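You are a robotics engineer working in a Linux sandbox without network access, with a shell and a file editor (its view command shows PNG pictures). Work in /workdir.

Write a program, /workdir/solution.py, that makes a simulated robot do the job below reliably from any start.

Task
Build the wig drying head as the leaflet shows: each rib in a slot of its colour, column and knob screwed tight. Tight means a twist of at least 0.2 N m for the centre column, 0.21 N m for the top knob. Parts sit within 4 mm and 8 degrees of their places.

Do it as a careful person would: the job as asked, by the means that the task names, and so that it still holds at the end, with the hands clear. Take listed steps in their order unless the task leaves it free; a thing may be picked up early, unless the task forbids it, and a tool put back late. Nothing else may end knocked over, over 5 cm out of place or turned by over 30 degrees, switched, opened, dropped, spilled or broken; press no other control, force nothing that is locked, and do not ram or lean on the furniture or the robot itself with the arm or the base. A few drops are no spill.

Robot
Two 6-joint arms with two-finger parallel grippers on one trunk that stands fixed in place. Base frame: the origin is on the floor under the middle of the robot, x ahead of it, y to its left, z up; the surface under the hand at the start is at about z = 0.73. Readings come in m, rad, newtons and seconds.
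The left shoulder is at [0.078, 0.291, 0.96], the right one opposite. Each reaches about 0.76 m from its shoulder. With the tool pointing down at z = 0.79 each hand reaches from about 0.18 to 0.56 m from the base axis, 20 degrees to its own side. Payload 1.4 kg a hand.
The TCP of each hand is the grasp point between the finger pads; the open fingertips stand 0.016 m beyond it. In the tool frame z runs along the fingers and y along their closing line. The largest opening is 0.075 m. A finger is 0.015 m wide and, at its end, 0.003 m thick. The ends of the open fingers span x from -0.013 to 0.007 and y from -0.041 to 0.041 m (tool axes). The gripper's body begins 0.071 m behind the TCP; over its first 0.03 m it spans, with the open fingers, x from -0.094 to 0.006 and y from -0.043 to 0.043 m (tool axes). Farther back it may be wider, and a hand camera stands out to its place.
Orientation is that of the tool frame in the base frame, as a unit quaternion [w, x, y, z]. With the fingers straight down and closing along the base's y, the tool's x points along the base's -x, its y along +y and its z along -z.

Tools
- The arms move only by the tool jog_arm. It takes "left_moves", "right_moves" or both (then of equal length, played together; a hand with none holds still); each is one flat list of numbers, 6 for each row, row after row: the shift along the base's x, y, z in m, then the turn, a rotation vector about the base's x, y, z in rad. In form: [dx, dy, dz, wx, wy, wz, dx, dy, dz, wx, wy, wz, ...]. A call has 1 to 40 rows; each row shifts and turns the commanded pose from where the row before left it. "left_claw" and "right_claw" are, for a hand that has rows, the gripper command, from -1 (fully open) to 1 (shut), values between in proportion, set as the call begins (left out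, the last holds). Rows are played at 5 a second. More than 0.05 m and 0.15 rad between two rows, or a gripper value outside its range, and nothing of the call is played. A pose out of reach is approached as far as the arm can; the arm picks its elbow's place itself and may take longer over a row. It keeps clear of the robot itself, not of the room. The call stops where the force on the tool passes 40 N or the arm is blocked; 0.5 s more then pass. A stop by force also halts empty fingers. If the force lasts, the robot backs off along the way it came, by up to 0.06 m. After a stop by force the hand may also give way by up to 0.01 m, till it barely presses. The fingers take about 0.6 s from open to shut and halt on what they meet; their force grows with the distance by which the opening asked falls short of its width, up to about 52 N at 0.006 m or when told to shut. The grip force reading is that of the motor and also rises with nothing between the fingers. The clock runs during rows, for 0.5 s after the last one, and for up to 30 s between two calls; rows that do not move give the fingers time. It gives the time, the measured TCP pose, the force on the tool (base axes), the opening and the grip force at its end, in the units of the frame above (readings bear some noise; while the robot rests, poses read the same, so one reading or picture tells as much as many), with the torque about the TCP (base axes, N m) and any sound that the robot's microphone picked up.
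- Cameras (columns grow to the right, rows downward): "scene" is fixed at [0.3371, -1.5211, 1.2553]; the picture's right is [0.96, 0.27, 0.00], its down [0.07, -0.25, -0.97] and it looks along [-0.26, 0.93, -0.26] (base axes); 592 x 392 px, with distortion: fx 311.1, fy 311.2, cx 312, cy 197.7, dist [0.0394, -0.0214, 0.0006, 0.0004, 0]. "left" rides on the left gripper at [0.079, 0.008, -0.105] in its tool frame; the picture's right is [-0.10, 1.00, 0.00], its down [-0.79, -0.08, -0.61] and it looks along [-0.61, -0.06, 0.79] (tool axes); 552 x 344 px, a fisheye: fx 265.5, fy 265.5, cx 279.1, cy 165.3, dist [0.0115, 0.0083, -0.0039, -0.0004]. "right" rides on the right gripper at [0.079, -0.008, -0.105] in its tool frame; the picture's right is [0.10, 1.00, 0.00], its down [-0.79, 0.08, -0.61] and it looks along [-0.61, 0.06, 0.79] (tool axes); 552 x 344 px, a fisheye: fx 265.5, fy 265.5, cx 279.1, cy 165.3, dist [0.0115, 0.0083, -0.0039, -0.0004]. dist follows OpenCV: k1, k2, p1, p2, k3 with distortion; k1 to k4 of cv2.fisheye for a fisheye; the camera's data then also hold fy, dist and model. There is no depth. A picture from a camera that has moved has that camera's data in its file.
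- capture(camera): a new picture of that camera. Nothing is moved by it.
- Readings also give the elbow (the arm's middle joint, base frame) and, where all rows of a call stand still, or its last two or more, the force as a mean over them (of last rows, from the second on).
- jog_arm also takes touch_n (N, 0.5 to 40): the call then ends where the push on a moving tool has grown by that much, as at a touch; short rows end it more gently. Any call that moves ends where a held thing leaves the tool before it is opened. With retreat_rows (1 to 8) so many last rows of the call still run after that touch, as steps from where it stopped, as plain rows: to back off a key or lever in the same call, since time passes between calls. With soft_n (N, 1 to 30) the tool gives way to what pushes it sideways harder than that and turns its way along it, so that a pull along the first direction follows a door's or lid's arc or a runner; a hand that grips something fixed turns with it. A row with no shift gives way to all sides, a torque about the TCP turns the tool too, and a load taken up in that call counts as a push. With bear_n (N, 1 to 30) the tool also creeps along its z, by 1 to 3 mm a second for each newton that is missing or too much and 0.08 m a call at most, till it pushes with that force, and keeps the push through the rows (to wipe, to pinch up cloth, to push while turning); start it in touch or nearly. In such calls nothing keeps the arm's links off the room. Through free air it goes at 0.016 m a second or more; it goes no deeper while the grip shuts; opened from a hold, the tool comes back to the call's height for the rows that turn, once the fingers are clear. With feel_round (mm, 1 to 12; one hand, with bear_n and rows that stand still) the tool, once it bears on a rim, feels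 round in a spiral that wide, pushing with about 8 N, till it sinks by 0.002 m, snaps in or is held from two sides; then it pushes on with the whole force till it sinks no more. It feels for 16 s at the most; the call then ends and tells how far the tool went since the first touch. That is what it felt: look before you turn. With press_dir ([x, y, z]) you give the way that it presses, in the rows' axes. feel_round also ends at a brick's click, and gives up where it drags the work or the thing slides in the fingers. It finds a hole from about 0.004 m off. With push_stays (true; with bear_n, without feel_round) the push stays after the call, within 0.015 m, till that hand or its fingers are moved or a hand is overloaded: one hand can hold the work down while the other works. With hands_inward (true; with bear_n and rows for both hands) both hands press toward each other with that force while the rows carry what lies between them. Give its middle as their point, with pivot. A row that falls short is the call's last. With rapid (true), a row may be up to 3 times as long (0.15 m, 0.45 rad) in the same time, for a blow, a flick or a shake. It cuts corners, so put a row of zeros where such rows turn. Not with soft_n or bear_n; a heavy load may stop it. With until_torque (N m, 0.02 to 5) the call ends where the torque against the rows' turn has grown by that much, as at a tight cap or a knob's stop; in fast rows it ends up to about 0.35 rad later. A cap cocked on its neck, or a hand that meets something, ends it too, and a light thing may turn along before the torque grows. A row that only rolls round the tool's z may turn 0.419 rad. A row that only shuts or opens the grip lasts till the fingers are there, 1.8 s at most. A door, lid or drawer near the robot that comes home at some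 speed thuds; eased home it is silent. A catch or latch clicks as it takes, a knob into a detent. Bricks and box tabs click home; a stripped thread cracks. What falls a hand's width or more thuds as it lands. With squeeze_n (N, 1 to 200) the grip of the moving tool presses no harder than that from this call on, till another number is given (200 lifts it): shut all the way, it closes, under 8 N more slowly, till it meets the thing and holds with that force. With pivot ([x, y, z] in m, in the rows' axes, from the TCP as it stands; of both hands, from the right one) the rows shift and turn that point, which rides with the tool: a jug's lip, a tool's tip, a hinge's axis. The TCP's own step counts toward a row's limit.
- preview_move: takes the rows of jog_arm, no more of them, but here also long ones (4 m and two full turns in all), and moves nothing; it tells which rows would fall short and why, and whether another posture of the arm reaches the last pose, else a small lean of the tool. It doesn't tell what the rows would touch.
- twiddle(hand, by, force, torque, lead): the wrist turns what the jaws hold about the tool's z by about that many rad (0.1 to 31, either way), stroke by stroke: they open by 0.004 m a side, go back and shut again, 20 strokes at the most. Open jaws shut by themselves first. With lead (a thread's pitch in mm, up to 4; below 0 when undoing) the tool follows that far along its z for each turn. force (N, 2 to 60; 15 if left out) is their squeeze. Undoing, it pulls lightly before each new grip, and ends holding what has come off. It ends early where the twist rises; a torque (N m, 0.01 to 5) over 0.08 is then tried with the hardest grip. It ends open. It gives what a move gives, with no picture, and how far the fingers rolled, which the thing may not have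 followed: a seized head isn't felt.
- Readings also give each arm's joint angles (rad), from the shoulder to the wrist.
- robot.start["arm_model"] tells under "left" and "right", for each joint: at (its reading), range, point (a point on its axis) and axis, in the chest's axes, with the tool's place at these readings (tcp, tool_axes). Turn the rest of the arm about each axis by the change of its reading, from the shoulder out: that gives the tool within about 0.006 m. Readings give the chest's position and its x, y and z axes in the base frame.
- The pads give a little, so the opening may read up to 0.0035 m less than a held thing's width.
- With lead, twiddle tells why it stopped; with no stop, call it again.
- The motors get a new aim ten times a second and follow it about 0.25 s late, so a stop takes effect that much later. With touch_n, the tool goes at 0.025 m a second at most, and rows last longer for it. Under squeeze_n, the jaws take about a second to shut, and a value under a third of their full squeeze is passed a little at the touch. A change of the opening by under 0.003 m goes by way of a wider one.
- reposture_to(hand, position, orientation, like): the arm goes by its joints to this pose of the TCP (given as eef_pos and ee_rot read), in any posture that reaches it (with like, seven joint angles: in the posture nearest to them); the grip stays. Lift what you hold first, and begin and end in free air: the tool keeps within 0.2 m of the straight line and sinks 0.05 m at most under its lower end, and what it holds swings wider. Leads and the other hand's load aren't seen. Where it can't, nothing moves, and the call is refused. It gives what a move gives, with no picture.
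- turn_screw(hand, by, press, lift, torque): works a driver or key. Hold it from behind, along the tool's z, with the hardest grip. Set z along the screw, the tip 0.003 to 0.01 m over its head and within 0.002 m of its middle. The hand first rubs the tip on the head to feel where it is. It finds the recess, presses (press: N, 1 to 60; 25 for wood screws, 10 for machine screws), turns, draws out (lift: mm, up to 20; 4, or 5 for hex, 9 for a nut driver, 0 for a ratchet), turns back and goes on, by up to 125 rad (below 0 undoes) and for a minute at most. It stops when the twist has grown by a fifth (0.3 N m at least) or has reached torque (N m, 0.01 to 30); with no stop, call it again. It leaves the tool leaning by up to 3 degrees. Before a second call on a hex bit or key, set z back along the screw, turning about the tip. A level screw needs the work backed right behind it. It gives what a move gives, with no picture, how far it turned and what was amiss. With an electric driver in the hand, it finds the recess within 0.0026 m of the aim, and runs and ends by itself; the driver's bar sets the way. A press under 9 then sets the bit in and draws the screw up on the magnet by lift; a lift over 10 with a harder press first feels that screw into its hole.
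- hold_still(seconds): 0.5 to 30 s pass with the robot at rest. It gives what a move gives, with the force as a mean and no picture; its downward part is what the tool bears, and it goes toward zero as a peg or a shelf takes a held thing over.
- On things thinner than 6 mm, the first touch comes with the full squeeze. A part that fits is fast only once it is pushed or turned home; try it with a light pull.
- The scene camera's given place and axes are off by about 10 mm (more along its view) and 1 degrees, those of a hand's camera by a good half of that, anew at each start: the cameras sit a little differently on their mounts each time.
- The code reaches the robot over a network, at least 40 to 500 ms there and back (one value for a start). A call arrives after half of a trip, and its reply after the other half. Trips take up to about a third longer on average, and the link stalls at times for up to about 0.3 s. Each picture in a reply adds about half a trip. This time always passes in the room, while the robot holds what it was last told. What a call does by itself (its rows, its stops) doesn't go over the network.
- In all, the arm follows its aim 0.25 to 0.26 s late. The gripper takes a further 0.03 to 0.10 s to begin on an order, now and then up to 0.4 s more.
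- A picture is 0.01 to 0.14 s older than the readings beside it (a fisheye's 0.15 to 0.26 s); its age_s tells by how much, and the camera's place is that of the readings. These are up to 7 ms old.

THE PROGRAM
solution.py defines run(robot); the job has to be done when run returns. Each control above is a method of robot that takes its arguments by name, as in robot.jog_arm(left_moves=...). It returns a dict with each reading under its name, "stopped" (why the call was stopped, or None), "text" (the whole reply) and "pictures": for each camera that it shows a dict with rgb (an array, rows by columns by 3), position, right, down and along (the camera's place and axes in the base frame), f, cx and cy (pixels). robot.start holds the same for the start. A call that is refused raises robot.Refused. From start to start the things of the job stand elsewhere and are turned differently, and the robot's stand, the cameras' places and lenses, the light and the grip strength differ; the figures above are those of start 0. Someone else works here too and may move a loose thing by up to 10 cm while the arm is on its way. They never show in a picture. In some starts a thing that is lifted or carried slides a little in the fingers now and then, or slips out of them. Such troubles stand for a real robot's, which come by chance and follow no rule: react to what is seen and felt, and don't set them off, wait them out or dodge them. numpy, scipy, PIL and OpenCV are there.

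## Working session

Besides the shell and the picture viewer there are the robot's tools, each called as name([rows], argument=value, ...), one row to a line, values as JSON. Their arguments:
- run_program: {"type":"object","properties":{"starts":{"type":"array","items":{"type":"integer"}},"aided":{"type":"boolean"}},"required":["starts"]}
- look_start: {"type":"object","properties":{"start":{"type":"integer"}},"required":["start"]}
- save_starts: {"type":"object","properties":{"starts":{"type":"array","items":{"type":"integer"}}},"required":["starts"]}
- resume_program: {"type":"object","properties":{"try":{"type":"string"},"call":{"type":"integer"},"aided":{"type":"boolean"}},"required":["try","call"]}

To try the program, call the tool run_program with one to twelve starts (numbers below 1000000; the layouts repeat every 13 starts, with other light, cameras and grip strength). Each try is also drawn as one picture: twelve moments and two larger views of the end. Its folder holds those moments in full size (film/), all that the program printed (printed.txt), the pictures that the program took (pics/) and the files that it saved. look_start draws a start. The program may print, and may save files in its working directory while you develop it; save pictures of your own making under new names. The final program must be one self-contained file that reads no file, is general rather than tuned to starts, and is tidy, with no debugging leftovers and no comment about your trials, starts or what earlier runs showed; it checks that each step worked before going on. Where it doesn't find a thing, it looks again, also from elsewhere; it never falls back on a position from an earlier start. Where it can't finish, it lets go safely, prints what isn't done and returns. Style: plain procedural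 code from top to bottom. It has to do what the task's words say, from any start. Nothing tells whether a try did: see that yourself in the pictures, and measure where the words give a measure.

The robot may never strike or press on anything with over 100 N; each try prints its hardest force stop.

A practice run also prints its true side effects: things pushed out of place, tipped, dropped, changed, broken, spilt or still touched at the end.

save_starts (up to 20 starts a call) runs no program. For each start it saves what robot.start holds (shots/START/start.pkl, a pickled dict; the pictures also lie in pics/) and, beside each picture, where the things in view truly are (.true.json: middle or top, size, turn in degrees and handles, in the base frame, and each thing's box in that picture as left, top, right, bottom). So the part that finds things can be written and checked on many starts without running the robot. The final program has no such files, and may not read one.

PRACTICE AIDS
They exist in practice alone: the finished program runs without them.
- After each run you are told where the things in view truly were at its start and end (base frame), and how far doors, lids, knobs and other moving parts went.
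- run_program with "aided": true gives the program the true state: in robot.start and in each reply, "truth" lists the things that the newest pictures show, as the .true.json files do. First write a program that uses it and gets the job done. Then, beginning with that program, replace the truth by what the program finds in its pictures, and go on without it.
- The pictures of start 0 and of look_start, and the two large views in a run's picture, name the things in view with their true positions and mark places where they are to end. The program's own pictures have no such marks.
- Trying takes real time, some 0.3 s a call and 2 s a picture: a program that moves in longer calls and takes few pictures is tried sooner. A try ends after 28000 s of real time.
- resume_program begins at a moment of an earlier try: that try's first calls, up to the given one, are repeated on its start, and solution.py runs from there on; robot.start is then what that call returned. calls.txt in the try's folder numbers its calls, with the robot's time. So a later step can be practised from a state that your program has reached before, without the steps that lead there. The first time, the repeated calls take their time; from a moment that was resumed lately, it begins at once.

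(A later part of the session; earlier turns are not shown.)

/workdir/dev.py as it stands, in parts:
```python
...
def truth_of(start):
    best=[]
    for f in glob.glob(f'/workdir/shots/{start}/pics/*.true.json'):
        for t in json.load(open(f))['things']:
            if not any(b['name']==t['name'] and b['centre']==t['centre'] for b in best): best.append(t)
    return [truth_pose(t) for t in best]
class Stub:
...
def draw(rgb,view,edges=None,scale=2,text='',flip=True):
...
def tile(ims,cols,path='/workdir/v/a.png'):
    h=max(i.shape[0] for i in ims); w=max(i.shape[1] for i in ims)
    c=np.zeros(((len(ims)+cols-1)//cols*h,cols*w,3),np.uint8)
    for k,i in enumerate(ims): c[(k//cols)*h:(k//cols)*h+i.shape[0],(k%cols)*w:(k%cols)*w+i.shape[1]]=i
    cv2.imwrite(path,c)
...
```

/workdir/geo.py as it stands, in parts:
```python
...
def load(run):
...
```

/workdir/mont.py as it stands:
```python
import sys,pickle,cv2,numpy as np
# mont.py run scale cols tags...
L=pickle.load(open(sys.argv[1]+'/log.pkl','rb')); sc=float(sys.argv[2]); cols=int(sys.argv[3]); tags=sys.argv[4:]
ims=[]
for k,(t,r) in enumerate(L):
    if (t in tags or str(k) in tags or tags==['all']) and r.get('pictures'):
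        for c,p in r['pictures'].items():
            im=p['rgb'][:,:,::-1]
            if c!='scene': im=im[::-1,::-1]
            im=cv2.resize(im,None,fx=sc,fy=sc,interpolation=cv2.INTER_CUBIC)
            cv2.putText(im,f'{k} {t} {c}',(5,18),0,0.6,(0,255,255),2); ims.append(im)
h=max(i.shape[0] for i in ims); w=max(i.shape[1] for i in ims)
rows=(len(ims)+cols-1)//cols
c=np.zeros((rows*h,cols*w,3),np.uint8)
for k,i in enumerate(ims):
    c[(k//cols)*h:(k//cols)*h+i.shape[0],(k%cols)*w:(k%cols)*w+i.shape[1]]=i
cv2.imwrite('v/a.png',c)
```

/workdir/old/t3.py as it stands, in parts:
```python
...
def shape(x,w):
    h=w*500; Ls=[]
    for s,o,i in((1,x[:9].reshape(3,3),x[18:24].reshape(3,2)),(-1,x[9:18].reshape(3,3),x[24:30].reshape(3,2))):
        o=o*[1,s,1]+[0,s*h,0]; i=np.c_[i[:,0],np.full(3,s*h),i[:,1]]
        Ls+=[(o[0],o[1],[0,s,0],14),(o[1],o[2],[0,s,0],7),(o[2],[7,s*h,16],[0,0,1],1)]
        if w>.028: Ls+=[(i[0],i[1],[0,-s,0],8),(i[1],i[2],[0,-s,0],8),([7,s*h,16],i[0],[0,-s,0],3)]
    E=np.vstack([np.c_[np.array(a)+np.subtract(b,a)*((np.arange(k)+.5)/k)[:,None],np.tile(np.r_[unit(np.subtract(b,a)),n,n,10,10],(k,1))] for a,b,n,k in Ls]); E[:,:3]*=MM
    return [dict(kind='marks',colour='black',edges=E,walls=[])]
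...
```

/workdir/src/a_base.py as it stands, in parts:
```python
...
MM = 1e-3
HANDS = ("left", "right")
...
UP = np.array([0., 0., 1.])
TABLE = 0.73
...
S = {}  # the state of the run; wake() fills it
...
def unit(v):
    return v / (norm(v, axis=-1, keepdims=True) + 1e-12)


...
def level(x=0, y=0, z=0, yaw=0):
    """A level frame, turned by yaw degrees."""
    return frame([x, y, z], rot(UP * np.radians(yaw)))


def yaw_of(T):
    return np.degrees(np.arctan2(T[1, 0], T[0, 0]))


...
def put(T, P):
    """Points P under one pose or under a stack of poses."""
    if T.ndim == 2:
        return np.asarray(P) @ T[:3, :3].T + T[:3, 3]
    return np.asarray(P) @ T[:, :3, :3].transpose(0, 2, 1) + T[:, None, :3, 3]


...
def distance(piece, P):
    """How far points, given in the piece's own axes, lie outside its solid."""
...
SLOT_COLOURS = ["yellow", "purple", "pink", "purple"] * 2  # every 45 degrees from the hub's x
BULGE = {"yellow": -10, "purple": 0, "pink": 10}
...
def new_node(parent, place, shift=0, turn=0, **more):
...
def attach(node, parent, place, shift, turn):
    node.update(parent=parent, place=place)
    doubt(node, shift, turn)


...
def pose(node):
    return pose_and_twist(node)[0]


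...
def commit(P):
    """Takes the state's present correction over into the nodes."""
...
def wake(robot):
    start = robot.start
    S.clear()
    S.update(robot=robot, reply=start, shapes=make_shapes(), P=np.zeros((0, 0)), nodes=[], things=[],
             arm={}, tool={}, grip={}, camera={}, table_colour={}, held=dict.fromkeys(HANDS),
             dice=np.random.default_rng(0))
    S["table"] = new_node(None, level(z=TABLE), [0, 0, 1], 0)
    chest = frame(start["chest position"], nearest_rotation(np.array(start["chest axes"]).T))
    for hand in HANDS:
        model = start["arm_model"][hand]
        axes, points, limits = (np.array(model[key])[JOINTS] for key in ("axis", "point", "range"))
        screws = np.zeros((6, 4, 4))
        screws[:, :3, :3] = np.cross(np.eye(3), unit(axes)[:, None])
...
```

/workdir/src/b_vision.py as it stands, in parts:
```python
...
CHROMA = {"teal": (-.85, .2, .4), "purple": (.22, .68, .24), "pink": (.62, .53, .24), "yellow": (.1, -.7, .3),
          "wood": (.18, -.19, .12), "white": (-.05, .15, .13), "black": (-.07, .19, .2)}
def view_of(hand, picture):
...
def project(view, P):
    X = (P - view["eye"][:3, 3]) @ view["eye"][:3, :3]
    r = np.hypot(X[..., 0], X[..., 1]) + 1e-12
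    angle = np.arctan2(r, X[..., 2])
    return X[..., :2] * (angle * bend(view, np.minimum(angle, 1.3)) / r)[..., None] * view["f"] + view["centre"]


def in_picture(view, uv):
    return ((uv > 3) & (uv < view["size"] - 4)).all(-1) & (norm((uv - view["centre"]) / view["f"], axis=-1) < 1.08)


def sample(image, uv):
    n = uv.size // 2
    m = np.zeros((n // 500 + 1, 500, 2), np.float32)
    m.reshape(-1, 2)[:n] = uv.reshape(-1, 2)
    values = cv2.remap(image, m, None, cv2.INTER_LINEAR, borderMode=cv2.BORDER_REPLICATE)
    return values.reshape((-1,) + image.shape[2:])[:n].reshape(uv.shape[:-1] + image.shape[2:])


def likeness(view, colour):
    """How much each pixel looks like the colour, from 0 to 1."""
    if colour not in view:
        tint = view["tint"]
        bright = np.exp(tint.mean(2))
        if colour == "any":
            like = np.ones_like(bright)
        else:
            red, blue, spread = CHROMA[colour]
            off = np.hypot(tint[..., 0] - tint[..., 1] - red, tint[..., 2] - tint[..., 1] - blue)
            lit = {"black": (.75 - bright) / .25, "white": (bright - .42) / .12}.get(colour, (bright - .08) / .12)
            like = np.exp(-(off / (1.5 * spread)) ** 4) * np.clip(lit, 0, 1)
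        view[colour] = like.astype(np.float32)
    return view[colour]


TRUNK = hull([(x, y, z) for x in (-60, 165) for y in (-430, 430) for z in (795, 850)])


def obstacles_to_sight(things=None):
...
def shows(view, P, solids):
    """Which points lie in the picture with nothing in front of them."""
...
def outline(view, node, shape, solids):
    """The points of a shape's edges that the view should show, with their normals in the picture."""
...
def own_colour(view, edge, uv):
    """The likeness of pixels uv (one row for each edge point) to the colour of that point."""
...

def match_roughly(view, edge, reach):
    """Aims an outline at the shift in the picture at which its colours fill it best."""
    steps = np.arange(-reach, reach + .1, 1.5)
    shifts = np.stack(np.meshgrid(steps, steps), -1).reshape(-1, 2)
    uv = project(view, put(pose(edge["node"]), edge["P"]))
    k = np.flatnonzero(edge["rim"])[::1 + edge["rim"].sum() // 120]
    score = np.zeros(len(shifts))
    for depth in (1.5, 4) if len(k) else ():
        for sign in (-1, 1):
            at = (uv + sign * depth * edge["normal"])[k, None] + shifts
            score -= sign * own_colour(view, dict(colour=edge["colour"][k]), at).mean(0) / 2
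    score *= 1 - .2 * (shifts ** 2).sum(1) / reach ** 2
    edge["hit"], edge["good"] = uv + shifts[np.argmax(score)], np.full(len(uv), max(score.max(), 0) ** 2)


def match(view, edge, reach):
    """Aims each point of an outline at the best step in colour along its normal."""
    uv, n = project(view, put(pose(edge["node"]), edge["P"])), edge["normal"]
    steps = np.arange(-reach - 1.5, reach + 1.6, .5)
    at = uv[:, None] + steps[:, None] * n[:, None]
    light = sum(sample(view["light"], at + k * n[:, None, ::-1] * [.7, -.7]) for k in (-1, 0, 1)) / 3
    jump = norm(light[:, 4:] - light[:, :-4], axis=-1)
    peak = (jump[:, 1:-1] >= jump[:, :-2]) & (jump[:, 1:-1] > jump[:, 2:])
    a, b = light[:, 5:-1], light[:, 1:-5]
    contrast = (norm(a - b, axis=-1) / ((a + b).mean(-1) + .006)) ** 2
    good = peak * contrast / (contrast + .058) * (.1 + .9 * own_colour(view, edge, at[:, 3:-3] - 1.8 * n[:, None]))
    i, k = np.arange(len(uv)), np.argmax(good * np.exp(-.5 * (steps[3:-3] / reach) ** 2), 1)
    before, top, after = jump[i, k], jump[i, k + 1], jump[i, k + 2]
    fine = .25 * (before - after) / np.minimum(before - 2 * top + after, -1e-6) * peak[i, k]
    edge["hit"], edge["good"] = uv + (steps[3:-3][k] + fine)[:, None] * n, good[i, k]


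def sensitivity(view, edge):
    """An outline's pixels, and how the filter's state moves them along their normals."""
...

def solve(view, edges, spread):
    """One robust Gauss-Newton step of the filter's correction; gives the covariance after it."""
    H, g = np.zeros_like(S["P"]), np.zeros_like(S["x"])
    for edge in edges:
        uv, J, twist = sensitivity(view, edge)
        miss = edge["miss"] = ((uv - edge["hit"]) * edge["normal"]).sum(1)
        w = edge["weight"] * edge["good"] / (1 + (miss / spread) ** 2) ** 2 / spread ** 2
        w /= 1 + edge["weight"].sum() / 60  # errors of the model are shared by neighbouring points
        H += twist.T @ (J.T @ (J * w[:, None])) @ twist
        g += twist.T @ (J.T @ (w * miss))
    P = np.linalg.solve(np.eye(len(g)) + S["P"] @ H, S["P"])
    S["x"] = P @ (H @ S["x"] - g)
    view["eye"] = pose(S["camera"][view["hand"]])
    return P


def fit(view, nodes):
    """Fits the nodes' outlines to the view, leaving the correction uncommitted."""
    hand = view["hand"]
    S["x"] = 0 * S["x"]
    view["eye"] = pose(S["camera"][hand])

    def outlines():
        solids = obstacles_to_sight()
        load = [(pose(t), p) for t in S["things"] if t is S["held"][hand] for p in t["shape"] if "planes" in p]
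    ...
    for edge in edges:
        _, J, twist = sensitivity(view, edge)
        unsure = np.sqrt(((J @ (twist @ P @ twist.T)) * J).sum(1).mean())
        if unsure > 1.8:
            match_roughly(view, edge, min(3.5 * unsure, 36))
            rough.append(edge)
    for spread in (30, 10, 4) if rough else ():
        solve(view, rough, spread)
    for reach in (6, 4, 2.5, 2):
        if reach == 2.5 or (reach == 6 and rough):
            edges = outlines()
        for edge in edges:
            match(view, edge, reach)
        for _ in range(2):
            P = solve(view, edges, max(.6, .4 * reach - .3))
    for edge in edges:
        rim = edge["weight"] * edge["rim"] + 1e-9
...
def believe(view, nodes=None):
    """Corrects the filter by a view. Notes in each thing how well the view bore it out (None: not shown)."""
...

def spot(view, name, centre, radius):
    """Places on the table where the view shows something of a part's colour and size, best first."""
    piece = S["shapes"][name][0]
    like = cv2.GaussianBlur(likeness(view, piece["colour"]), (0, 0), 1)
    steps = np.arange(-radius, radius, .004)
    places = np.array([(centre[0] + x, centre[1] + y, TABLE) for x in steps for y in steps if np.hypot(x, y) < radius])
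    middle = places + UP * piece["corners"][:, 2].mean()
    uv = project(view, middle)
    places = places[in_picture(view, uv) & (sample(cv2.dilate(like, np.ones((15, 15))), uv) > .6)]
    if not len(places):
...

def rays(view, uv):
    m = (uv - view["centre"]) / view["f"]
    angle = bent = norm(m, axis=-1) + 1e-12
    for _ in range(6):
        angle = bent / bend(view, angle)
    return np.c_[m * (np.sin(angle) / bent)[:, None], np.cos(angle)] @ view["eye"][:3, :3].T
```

View /workdir/v/a.png

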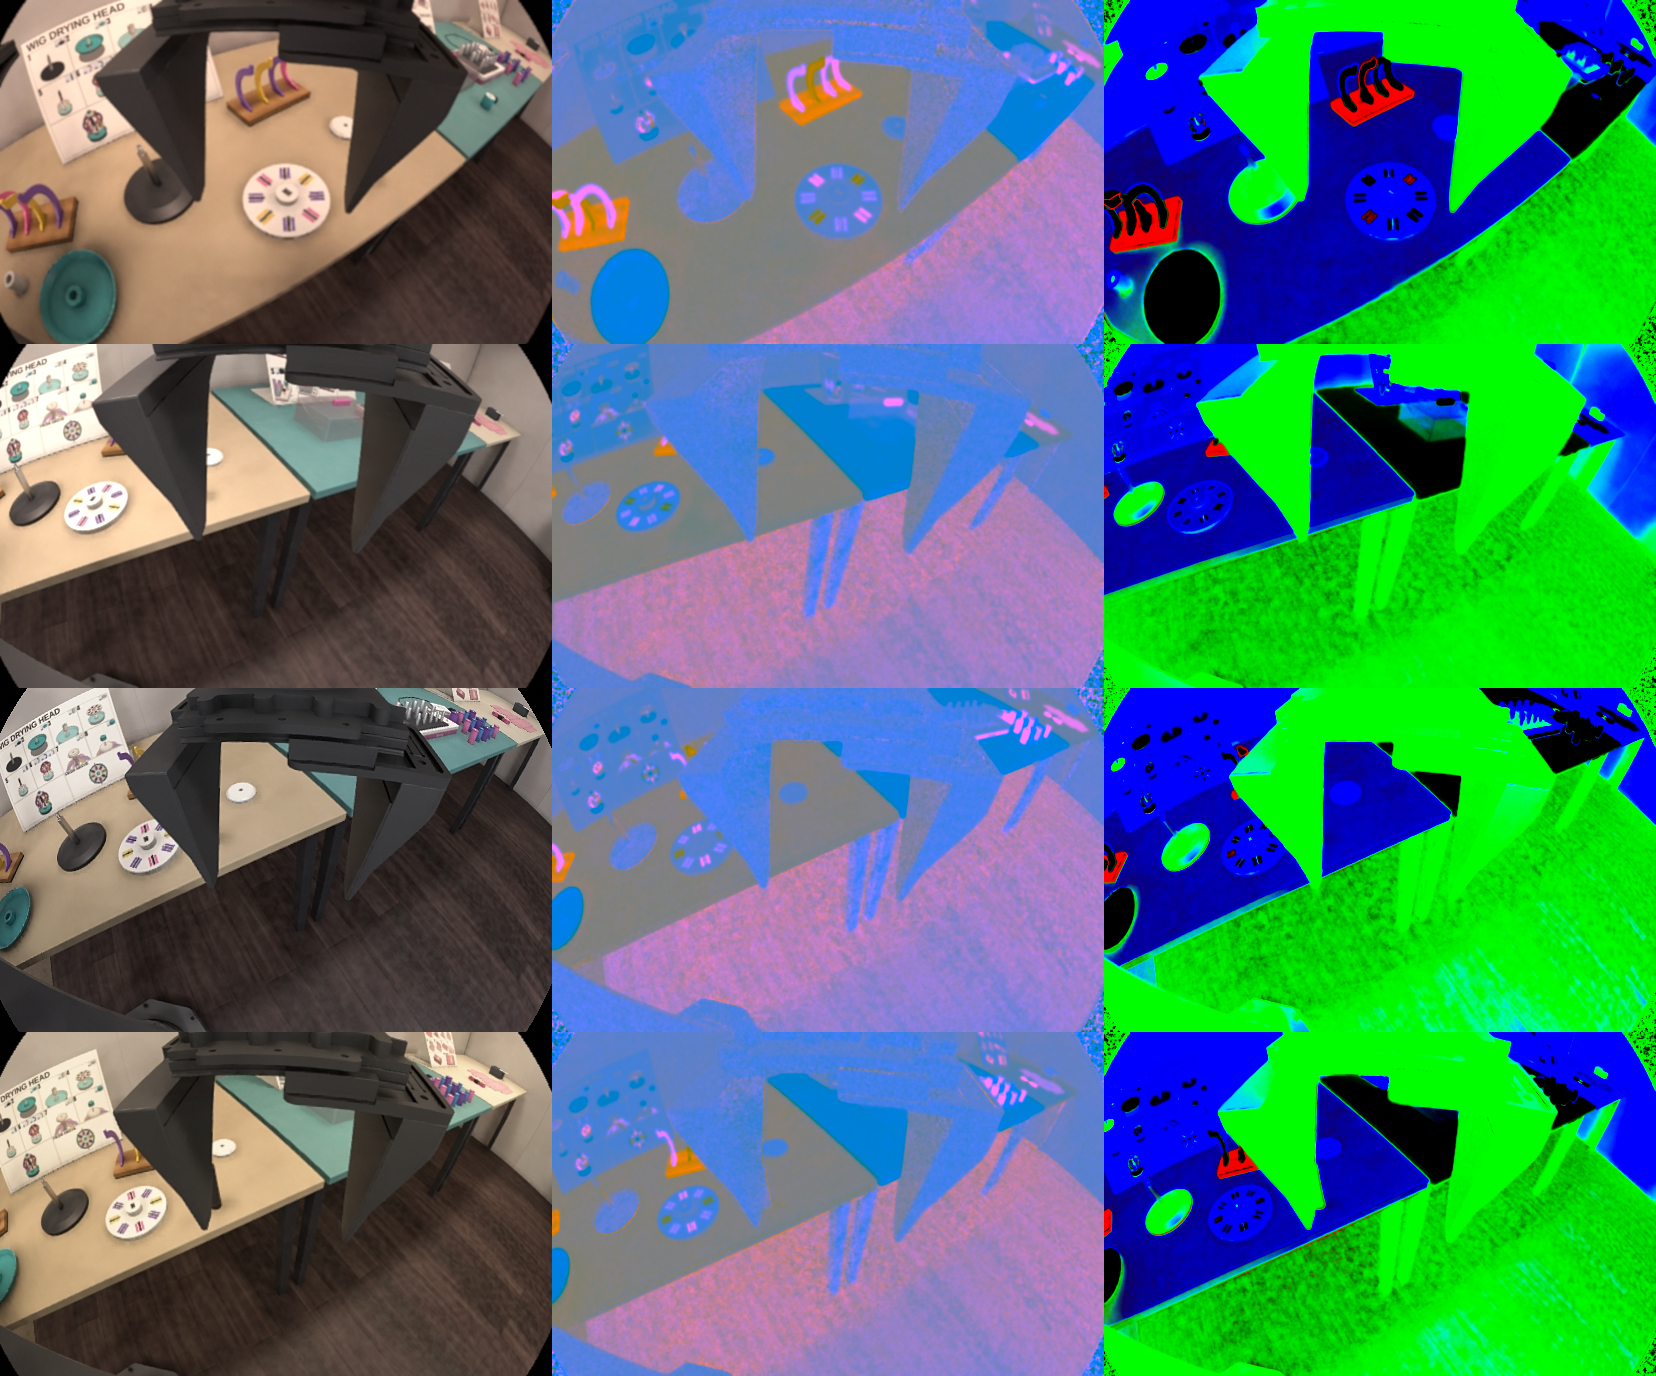

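```bash
cd /workdir; python3 - <<'E'
s=open('src/b_vision.py').read()
old=s[s.index('def likeness('):s.index('TRUNK =')]
new='''def likeness(view, colour):
    """How much each pixel looks like the colour, from 0 to 1."""
    if colour not in view:
        tint = view["tint"]
        bright = np.exp(tint.mean(2))
        red, blue = tint[..., 0] - tint[..., 1], tint[..., 2] - tint[..., 1]
        if colour == "any":
            like = np.ones_like(bright)
        elif colour == "table":
            like = np.exp(-np.hypot(red / .12, blue / .075) ** 4) * np.clip((bright - .25) / .15, 0, 1)
        else:
            off = np.hypot(red - CHROMA[colour][0], blue - CHROMA[colour][1]) / CHROMA[colour][2]
            lit = {"black": (.75 - bright) / .25, "white": (bright - .42) / .12}.get(colour, (bright - .08) / .12)
            like = np.exp(-(off / 1.5) ** 4) * np.clip(lit, 0, 1) * (1 - likeness(view, "table"))
        view[colour] = like.astype(np.float32)
    return view[colour]


'''
s=s.replace(old,new)
old=s[s.index('def match_roughly('):s.index('def match(')]
new='''def filling(view, edge, shifts):
    """For shifts of an outline in the picture: how much more its colours show inside it than outside."""
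    k = np.flatnonzero(edge["rim"])[::1 + edge["rim"].sum() // 120]
    uv = project(view, put(pose(edge["node"]), edge["P"][k]))
    score = np.zeros(len(shifts))
    for depth in (-3.5, -1.2, 1.2, 3.5) if len(k) else ():
        at = (uv + depth * edge["normal"][k])[:, None] + shifts
        score -= np.sign(depth) * own_colour(view, dict(colour=edge["colour"][k]), at).mean(0) / 2
    return score


def match_roughly(view, edge, reach):
    """Aims an outline at the shift in the picture at which its colours fill it best."""
    steps = np.linspace(-reach, reach, 2 * int(min(reach / 1.5, 30)) + 1)
    shifts = np.stack(np.meshgrid(steps, steps), -1).reshape(-1, 2)
    score = filling(view, edge, shifts) * (1 - .15 * (shifts ** 2).sum(1) / reach ** 2)
    edge["hit"] = project(view, put(pose(edge["node"]), edge["P"])) + shifts[np.argmax(score)]
    edge["good"] = np.ones(len(edge["P"]))
    return score.max()


'''
s=s.replace(old,new)
s=s.replace('def solve(view, edges, spread):','def solve(view, edges, spread, robust=True):')
s=s.replace('/ (1 + (miss / spread) ** 2) ** 2 / spread ** 2','/ (1 + robust * (miss / spread) ** 2) ** 2 / spread ** 2')
s=s.replace('def fit(view, nodes):','def fit(view, nodes, widest=90):')
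old=s[s.index('    for edge in edges:\n        _, J, twist = sens'):s.index('    for reach in (6, 4, 2.5, 2):')]
new='''    for edge in sorted(edges, key=lambda e: -e["weight"].sum() * (1 + 9 * ("shape" not in e["node"]))):
        _, J, twist = sensitivity(view, edge)
        unsure = np.sqrt(((J @ (twist @ P @ twist.T)) * J).sum(1).mean())
        if unsure > 1.8 and match_roughly(view, edge, min(3.5 * unsure, widest)) > .2:
            rough.append(edge)
            for _ in range(2):
                P = solve(view, rough, 5, robust=False)
'''
s=s.replace(old,new)
s=s[:s.index('def spot(')]+s[s.index('def rays('):]
# move rays behind project
r=s[s.index('def rays('):]; s=s[:s.index('def rays(')].rstrip()+'\n'
s=s.replace('def in_picture(',r+'\n\ndef in_picture(')
open('src/b_vision.py','w').write(s)
E
cat > src/c_find.py <<'E'


# ---------------------------------------------------------------- finding the parts

COUNT = {"foot": 1, "dish": 1, "hub": 1, "holder": 2, "column": 1, "crown": 1, "sleeve": 1, "knob": 1}


def named(name):
    return [thing for thing in S["things"] if thing["name"] == name]


def new_thing(name, parent, place, shift, turn):
    return new_node(parent, place, shift, turn, name=name, shape=S["shapes"][name], support=None, proof=0)


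def spot(view, name, centre, radius):
    """Places on the table where the view shows something of a part's colour and size, best first."""
    piece = S["shapes"][name][0]
    like = cv2.GaussianBlur(likeness(view, piece["colour"]), (0, 0), 1)
    corners = piece["corners"][ConvexHull(piece["corners"]).vertices]
    steps = np.arange(-radius, radius, max(.003, corners[:, 0].max() / 7))
    places = np.stack(np.meshgrid(steps, steps, 0), -1).reshape(-1, 3)
    places = places[norm(places, axis=1) < radius] + [centre[0], centre[1], TABLE]
    uv = project(view, places + UP * corners[:, 2].mean())
    near = norm(places - view["eye"][:3, 3], axis=1) < .6
    places = places[near & in_picture(view, uv) & (sample(cv2.dilate(like, np.ones((9, 9))), uv) > .6)]
    pixels = np.stack(np.meshgrid(*[np.arange(0, n, 4.) for n in view["size"]]), -1)
    free = shows(view, view["eye"][:3, 3] + .19 * rays(view, pixels.reshape(-1, 2)), obstacles_to_sight([]))
    free = cv2.erode(free.reshape(pixels.shape[:2]).astype(np.float32), np.ones((2, 2)))
    ways = np.array([(np.cos(a), np.sin(a)) for a in np.arange(16) * np.pi / 8])

    def mean(image, at):
        weight = sample(free, at / 4)
        return (sample(image, at) * weight).sum(1) / (weight.sum(1) + 1)

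    found = []
    for yaw in (range(0, 180, 12) if piece["half"] else [0]) if len(places) else ():
        uv = project(view, places[:, None] + put(level(yaw=yaw), corners))
        rim = np.take_along_axis(uv, np.argmax(uv @ ways.T, 1)[..., None], 1)
        rim = np.concatenate([rim, (rim + np.roll(rim, 1, 1)) / 2], 1)
        middle = uv.mean(1, keepdims=True)
        inner = np.concatenate([middle + (rim - middle) * share for share in (.45, .85)], 1)
        outer = rim + (rim - middle) * .1 + unit(rim - middle) * 4
        score = mean(like, inner) - mean(like, outer) - .7 * (1 - mean(likeness(view, "table"), outer))
        found += zip(score * np.minimum(1, sample(free, outer / 4).mean(1) / .7), places, [yaw] * len(places))
    best = []
    for score, place, yaw in sorted(found, key=lambda f: -f[0]):
        if score < .2 or len(best) == 3:
            break
        if all(norm(place - T[:3, 3]) > .05 for T in best):
            best.append(level(*place, yaw))
    return best


def overlaps(thing):
    middle = put(pose(thing), thing["shape"][0]["corners"].mean(0))
    return any(distance(t["shape"][0], put(inv(pose(t)), middle * [1, 1, 0] + UP * (TABLE + .002))) < .012
               for t in S["things"] if t["parent"] is S["table"] and t is not thing)


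def turn_hub(view, hub):
    """Turns the hub's model so that its marks lie on their colours."""
    spots = np.array([(r, y, 12) for r in (43, 50, 57) for y in (-6, 6)]) * MM

    def score(yaw):
        return sum(sample(likeness(view, colour), project(view, put(pose(hub) @ level(yaw=yaw + 45 * k), spots))).sum()
                   for k, colour in enumerate(SLOT_COLOURS))

    hub["place"] = hub["place"] @ level(yaw=max(range(0, 180, 2), key=score))


def claim(view, thing, centre, radius):
    """Puts a thing's model at the first spotted place that the view bears out."""
    for T in spot(view, thing["name"], centre, radius):
        attach(thing, S["table"], inv(pose(S["table"])) @ T, [60, 60, 0], [0, 0, 10])
        if thing["name"] == "hub":
            turn_hub(view, thing)
        edges, P = fit(view, [thing], widest=6) if not overlaps(thing) else ([], None)
        if edges and edges[0]["support"] > .55:
            commit(P)
            thing.update(support=edges[0]["support"], shown=edges[0]["weight"].sum())
            return True
        S["x"] = 0 * S["x"]
        view["eye"] = pose(S["camera"][view["hand"]])
    return False


def read_holder(view, holder):
    """Adds the ribs that stand in a holder, if the view tells their colours and the way they face."""
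    readings = []
    for yaw in (0, 180):
        solids, ribs = obstacles_to_sight(), []
        slots = [level(0, y * MM, 6 * MM, yaw) for y in (-67.5, -22.5, 22.5, 67.5)]
        for slot in sorted(slots, key=lambda T: norm((pose(holder) @ T - view["eye"])[:3, 3])):
            probe, scores = dict(parent=holder, place=slot, at=holder["at"]), []
            for colour in BULGE:
                edge = outline(view, probe, S["shapes"][colour], solids + [(pose(probe), S["shapes"][colour][0])])
                scores.append((match_roughly(view, edge, 1.5) * min(1, edge["weight"].sum() / 40), colour))
            (second, _), (best, colour) = sorted(scores)[1:]
            ribs.append((best - max(second, 0), colour, slot))
            solids.append((pose(probe), S["shapes"][colour][0]))
        readings.append((sum(rib[0] for rib in ribs), ribs))
    (worse, _), (better, ribs) = sorted(readings, key=lambda r: r[0])
    if better > worse + .3 and min(rib[0] for rib in ribs) > .15:
        S["things"] += [new_thing(colour, holder, slot, .4, 1) for _, colour, slot in ribs]
        holder["read"] = True
    return readings


def discover(view):
    """Adds the parts that are not known yet and that the view shows."""
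    for name, count in COUNT.items():
        while len(named(name)) < count:
            if name not in S["spare"]:
                S["spare"][name] = new_thing(name, S["table"], np.eye(4), 0, 0)
            S["things"].append(S["spare"][name])
            if not claim(view, S["things"][-1], (.45, .05), .5):
                S["things"].pop()
                break
            del S["spare"][name]
    for holder in named("holder"):
        if not holder.get("read"):
            read_holder(view, holder)
E
python3 - <<'E'
s=open('/workdir/src/a_base.py').read()
s=s.replace("table_colour={},","table_colour={}, spare={},")
open('/workdir/src/a_base.py','w').write(s)
E
cat > u1.py <<'E'
from dev import *
ims=[]
for k in map(int,sys.argv[1:]):
    s=pickle.load(open(f'shots/{k}/start.pkl','rb')); t0=time.time(); wake(Stub(s)); 
    tr=truth_of(k); out=[]
    for h in HANDS:
        v=view_of(h,s['pictures'][h]); believe(v); discover(v); e=believe(v)
        ims.append(draw(s['pictures'][h]['rgb'],v,e,1.6,f'{k} {h}'))
    for t in S['things']:
        T=pose(t); d,U=min([(norm(T[:2,3]-U[:2,3]),U) for m,U in tr if m==t['name']] or [(9,T)],key=lambda a:a[0])
        out.append('%s %d'%(t['name'],d*1e3)+(' y%d'%((yaw_of(T)-yaw_of(U)+90)%180-90) if t['name'] in('hub','holder') else '')+(' y%d'%((yaw_of(T)-yaw_of(U)+180)%360-180) if t['name'] in BULGE else ''))
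    print(k,'%.1f'%(time.time()-t0),', '.join(out))
tile(ims[:8],2)
E
python3 u1.py 0 1 2 3 4 5 6 7 8 9 10 11 12
```

```text
0 10.3 foot 3, dish 3, holder 5 y1, sleeve 306, purple 3 y1, yellow 3 y1, pink 3 y0, purple 4 y1, crown 6
1 9.8 foot 27, dish 26, holder 11 y-3, sleeve 21, column 18, crown 32
2 10.4 foot 5, dish 4, holder 2 y0, sleeve 0, knob 2, purple 2 y0, yellow 1 y0, pink 3 y-1, purple 2 y0, holder 538 y14, purple 5 y0, yellow 6 y0, purple 6 y0, pink 7 y0
3 10.1 foot 7, dish 7, crown 655, sleeve 5
4 9.3 foot 10, dish 8, sleeve 282, hub 7 y0, crown 6
5 9.0 foot 9, dish 2, sleeve 1, hub 7 y0, crown 5
6 8.0 foot 16, dish 6, holder 13 y3, sleeve 11, knob 16, crown 23
7 11.0 foot 4, dish 1, holder 3 y-1, sleeve 369, knob 4, column 7, crown 11
8 10.6 foot 12, dish 2, crown 634, knob 12, column 11
9 8.2 foot 11, dish 2, sleeve 11
10 7.3 foot 4, dish 2, sleeve 1, column 3
11 7.9 foot 9, dish 7, sleeve 2, column 1, crown 4
12 8.9 foot 8, dish 0, holder 5 y-2, sleeve 3, knob 8, yellow 6 y-2, pink 6 y-2, purple 5 y-2, purple 8 y-1, column 11
```

View /workdir/v/a.png

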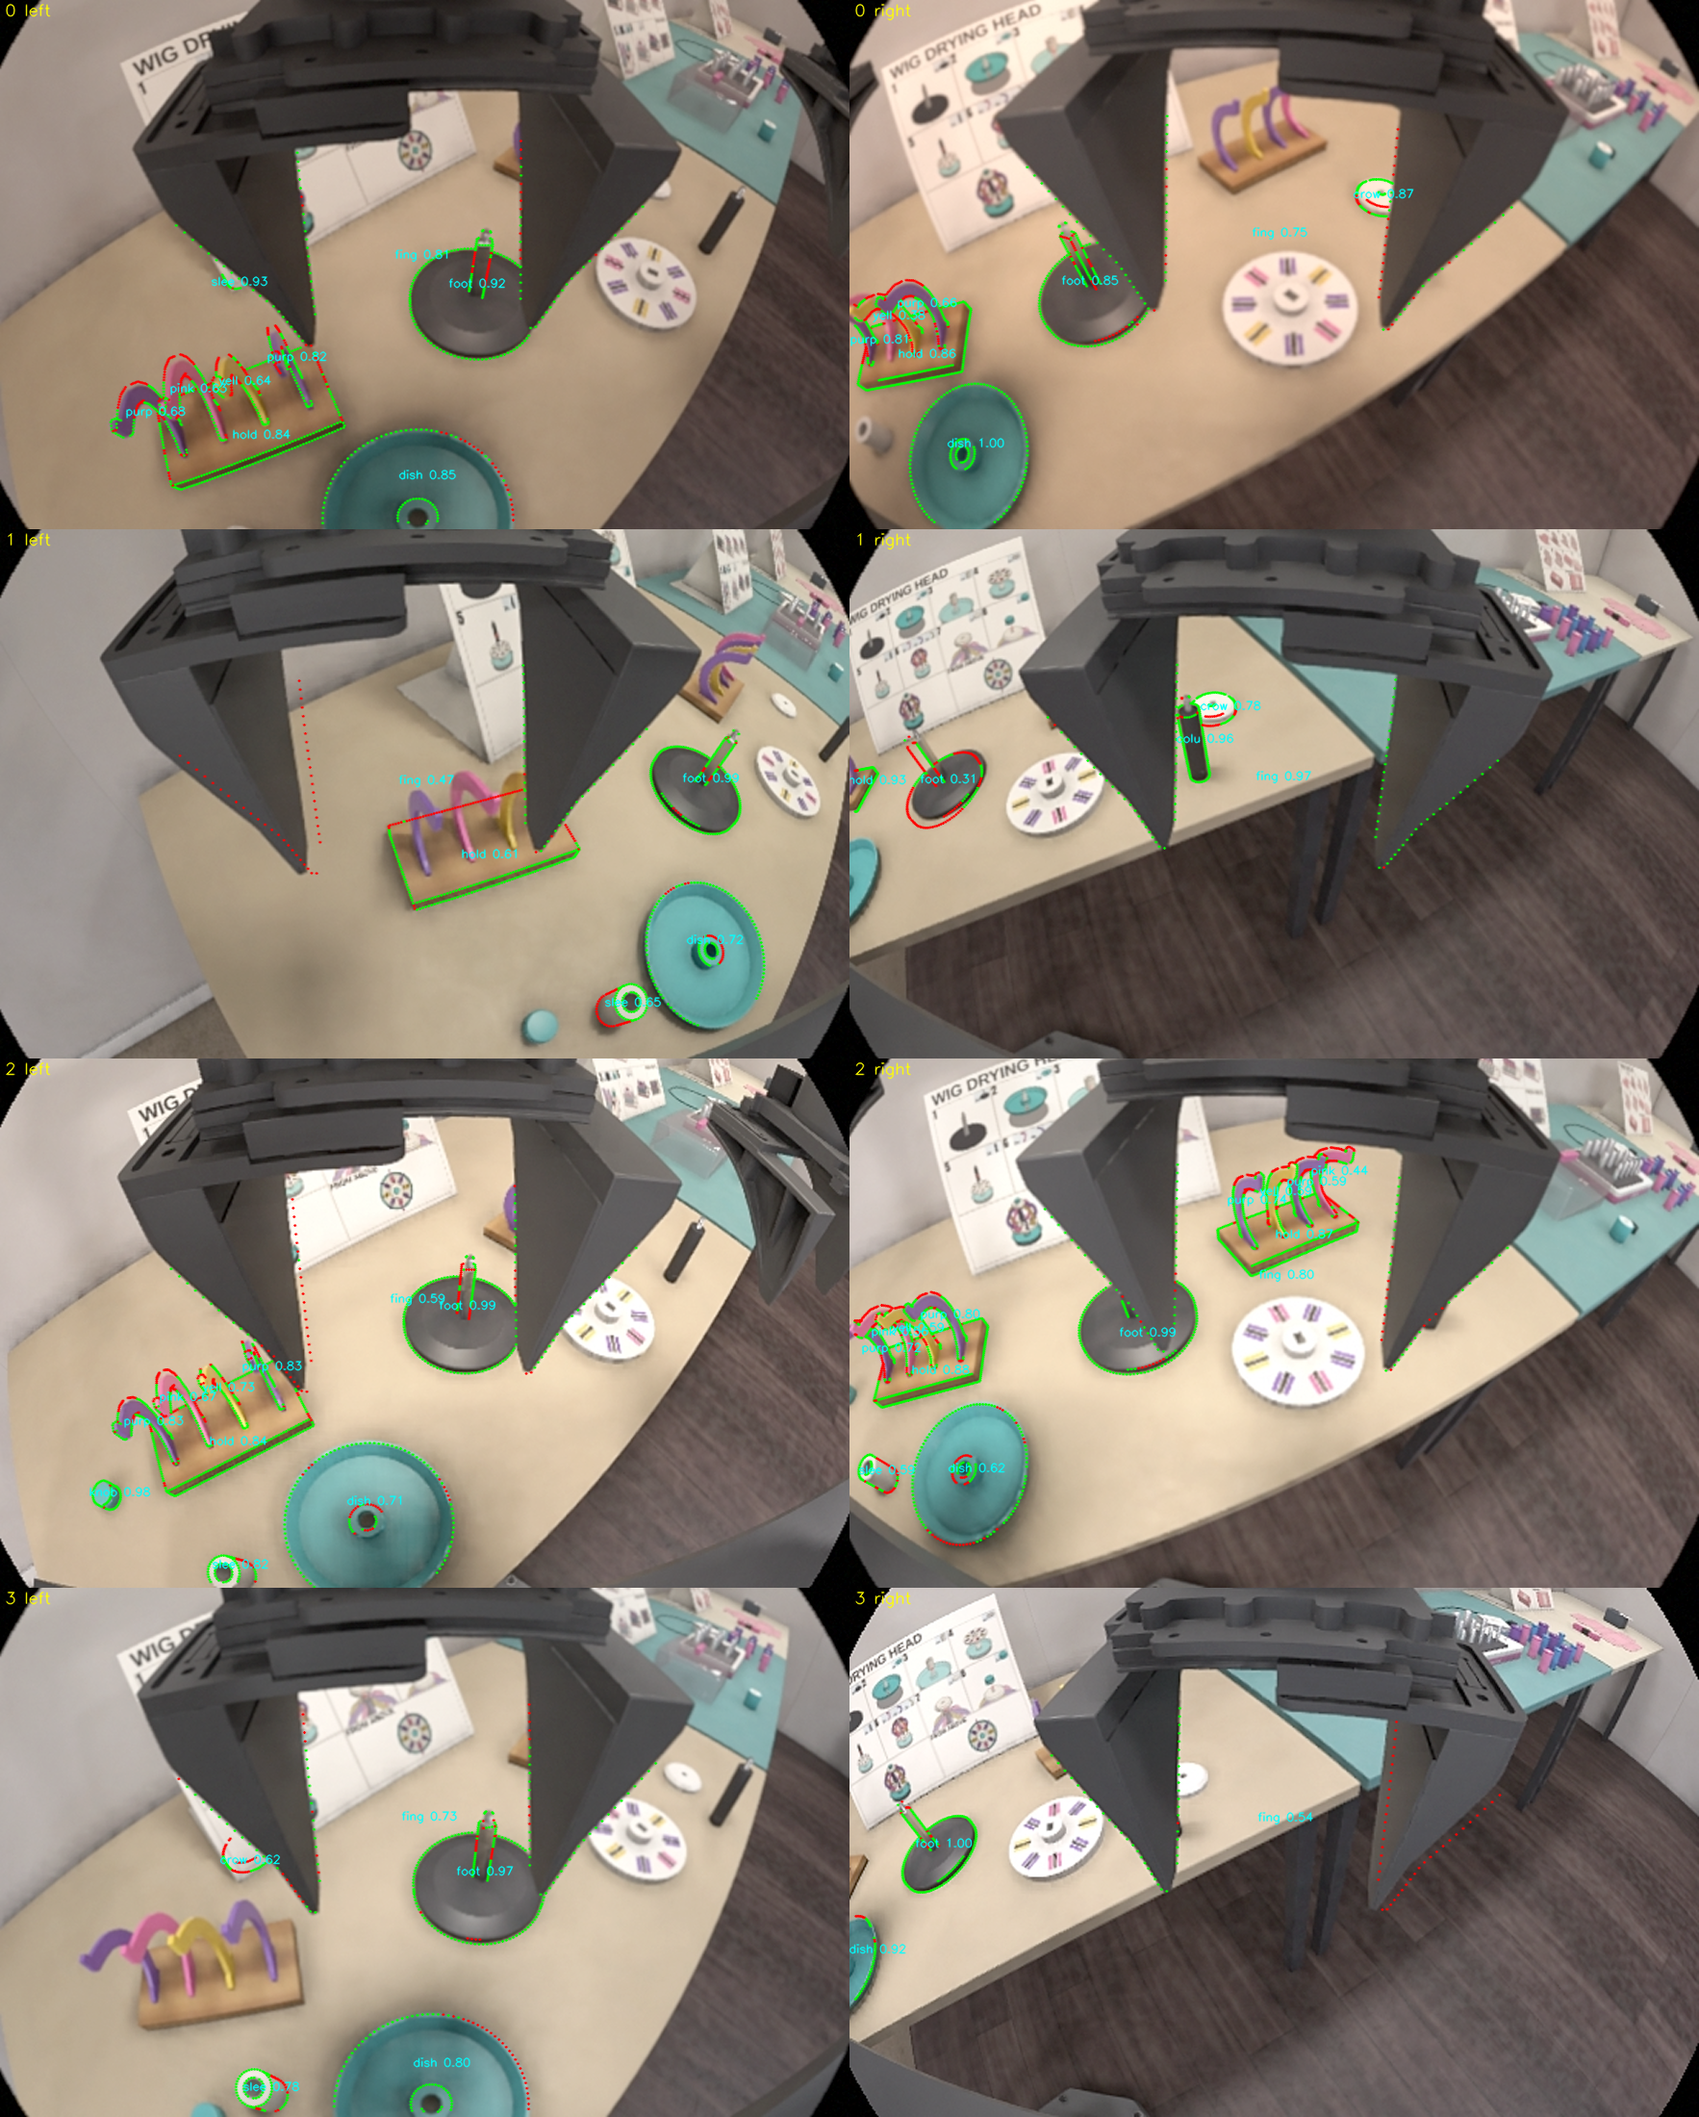

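```bash
cd /workdir; cat t8.py; python3 mont.py runs/008_start0 1.6 2 held ribin ribside | head; python3 mont.py runs/008_start0 1.6 2 7 9 11 13 15 17
```

```text
from geo import *
D=pickle.load(open('t4.pkl','rb')); k=0; cand={}
for run in('009_start1','009_start2','009_start3'):
    L,V=load(run); ribs=[t for t in L[0][1]['truth'] if t['name'].endswith(' rib')]
    for h in HANDS:
        for v in [v for v in V.values() if v['hand']==h]:
            d=D[k]; k+=1; v['camera']['T']=d[5]
            if v['tag']!='cal' or d[7][:3].max()>.0012: continue
            for t in ribs:
                T=stand(*t['centre'][:2],.736,t['yaw'])@frame([(.066-t['size'][0])/2,0,0]); e=put(inv(T),d[5][:3,3])-[0,0,.06]
                X,Z=np.meshgrid(np.arange(-45,55,.25),np.arange(139,-5,-.25)); P=put(T,np.stack([X,0*X+2.5*np.sign(e[1]),Z],-1)*MM); uv=project(v,P)
                if (uv<0).any() or (uv>[551,343]).any(): continue
                im=sample(v['rgb'],uv); m=sample(likeness(v,{'w':'pink','m':'purple','n':'yellow'}[t['name'][0]]),uv).mean()
                cand.setdefault(t['name'],[]).append((m*abs(e[1])/np.linalg.norm(e)**2*(m<.3),im))
ims=[]
for n,c in cand.items():
    for s,im in sorted(c,key=lambda x:-x[0])[:4]:
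        im=im[:,:,::-1].copy()
        for x in range(-40,51,10): cv2.line(im,((x+45)*4,0),((x+45)*4,600),(255,255,0) if x==0 else (120,120,120))
        for z in range(0,131,10): cv2.line(im,(0,(139-z)*4),(400,(139-z)*4),(255,255,0) if z%50==0 else (120,120,120))
        ims.append(im)
tile(ims,4)
```

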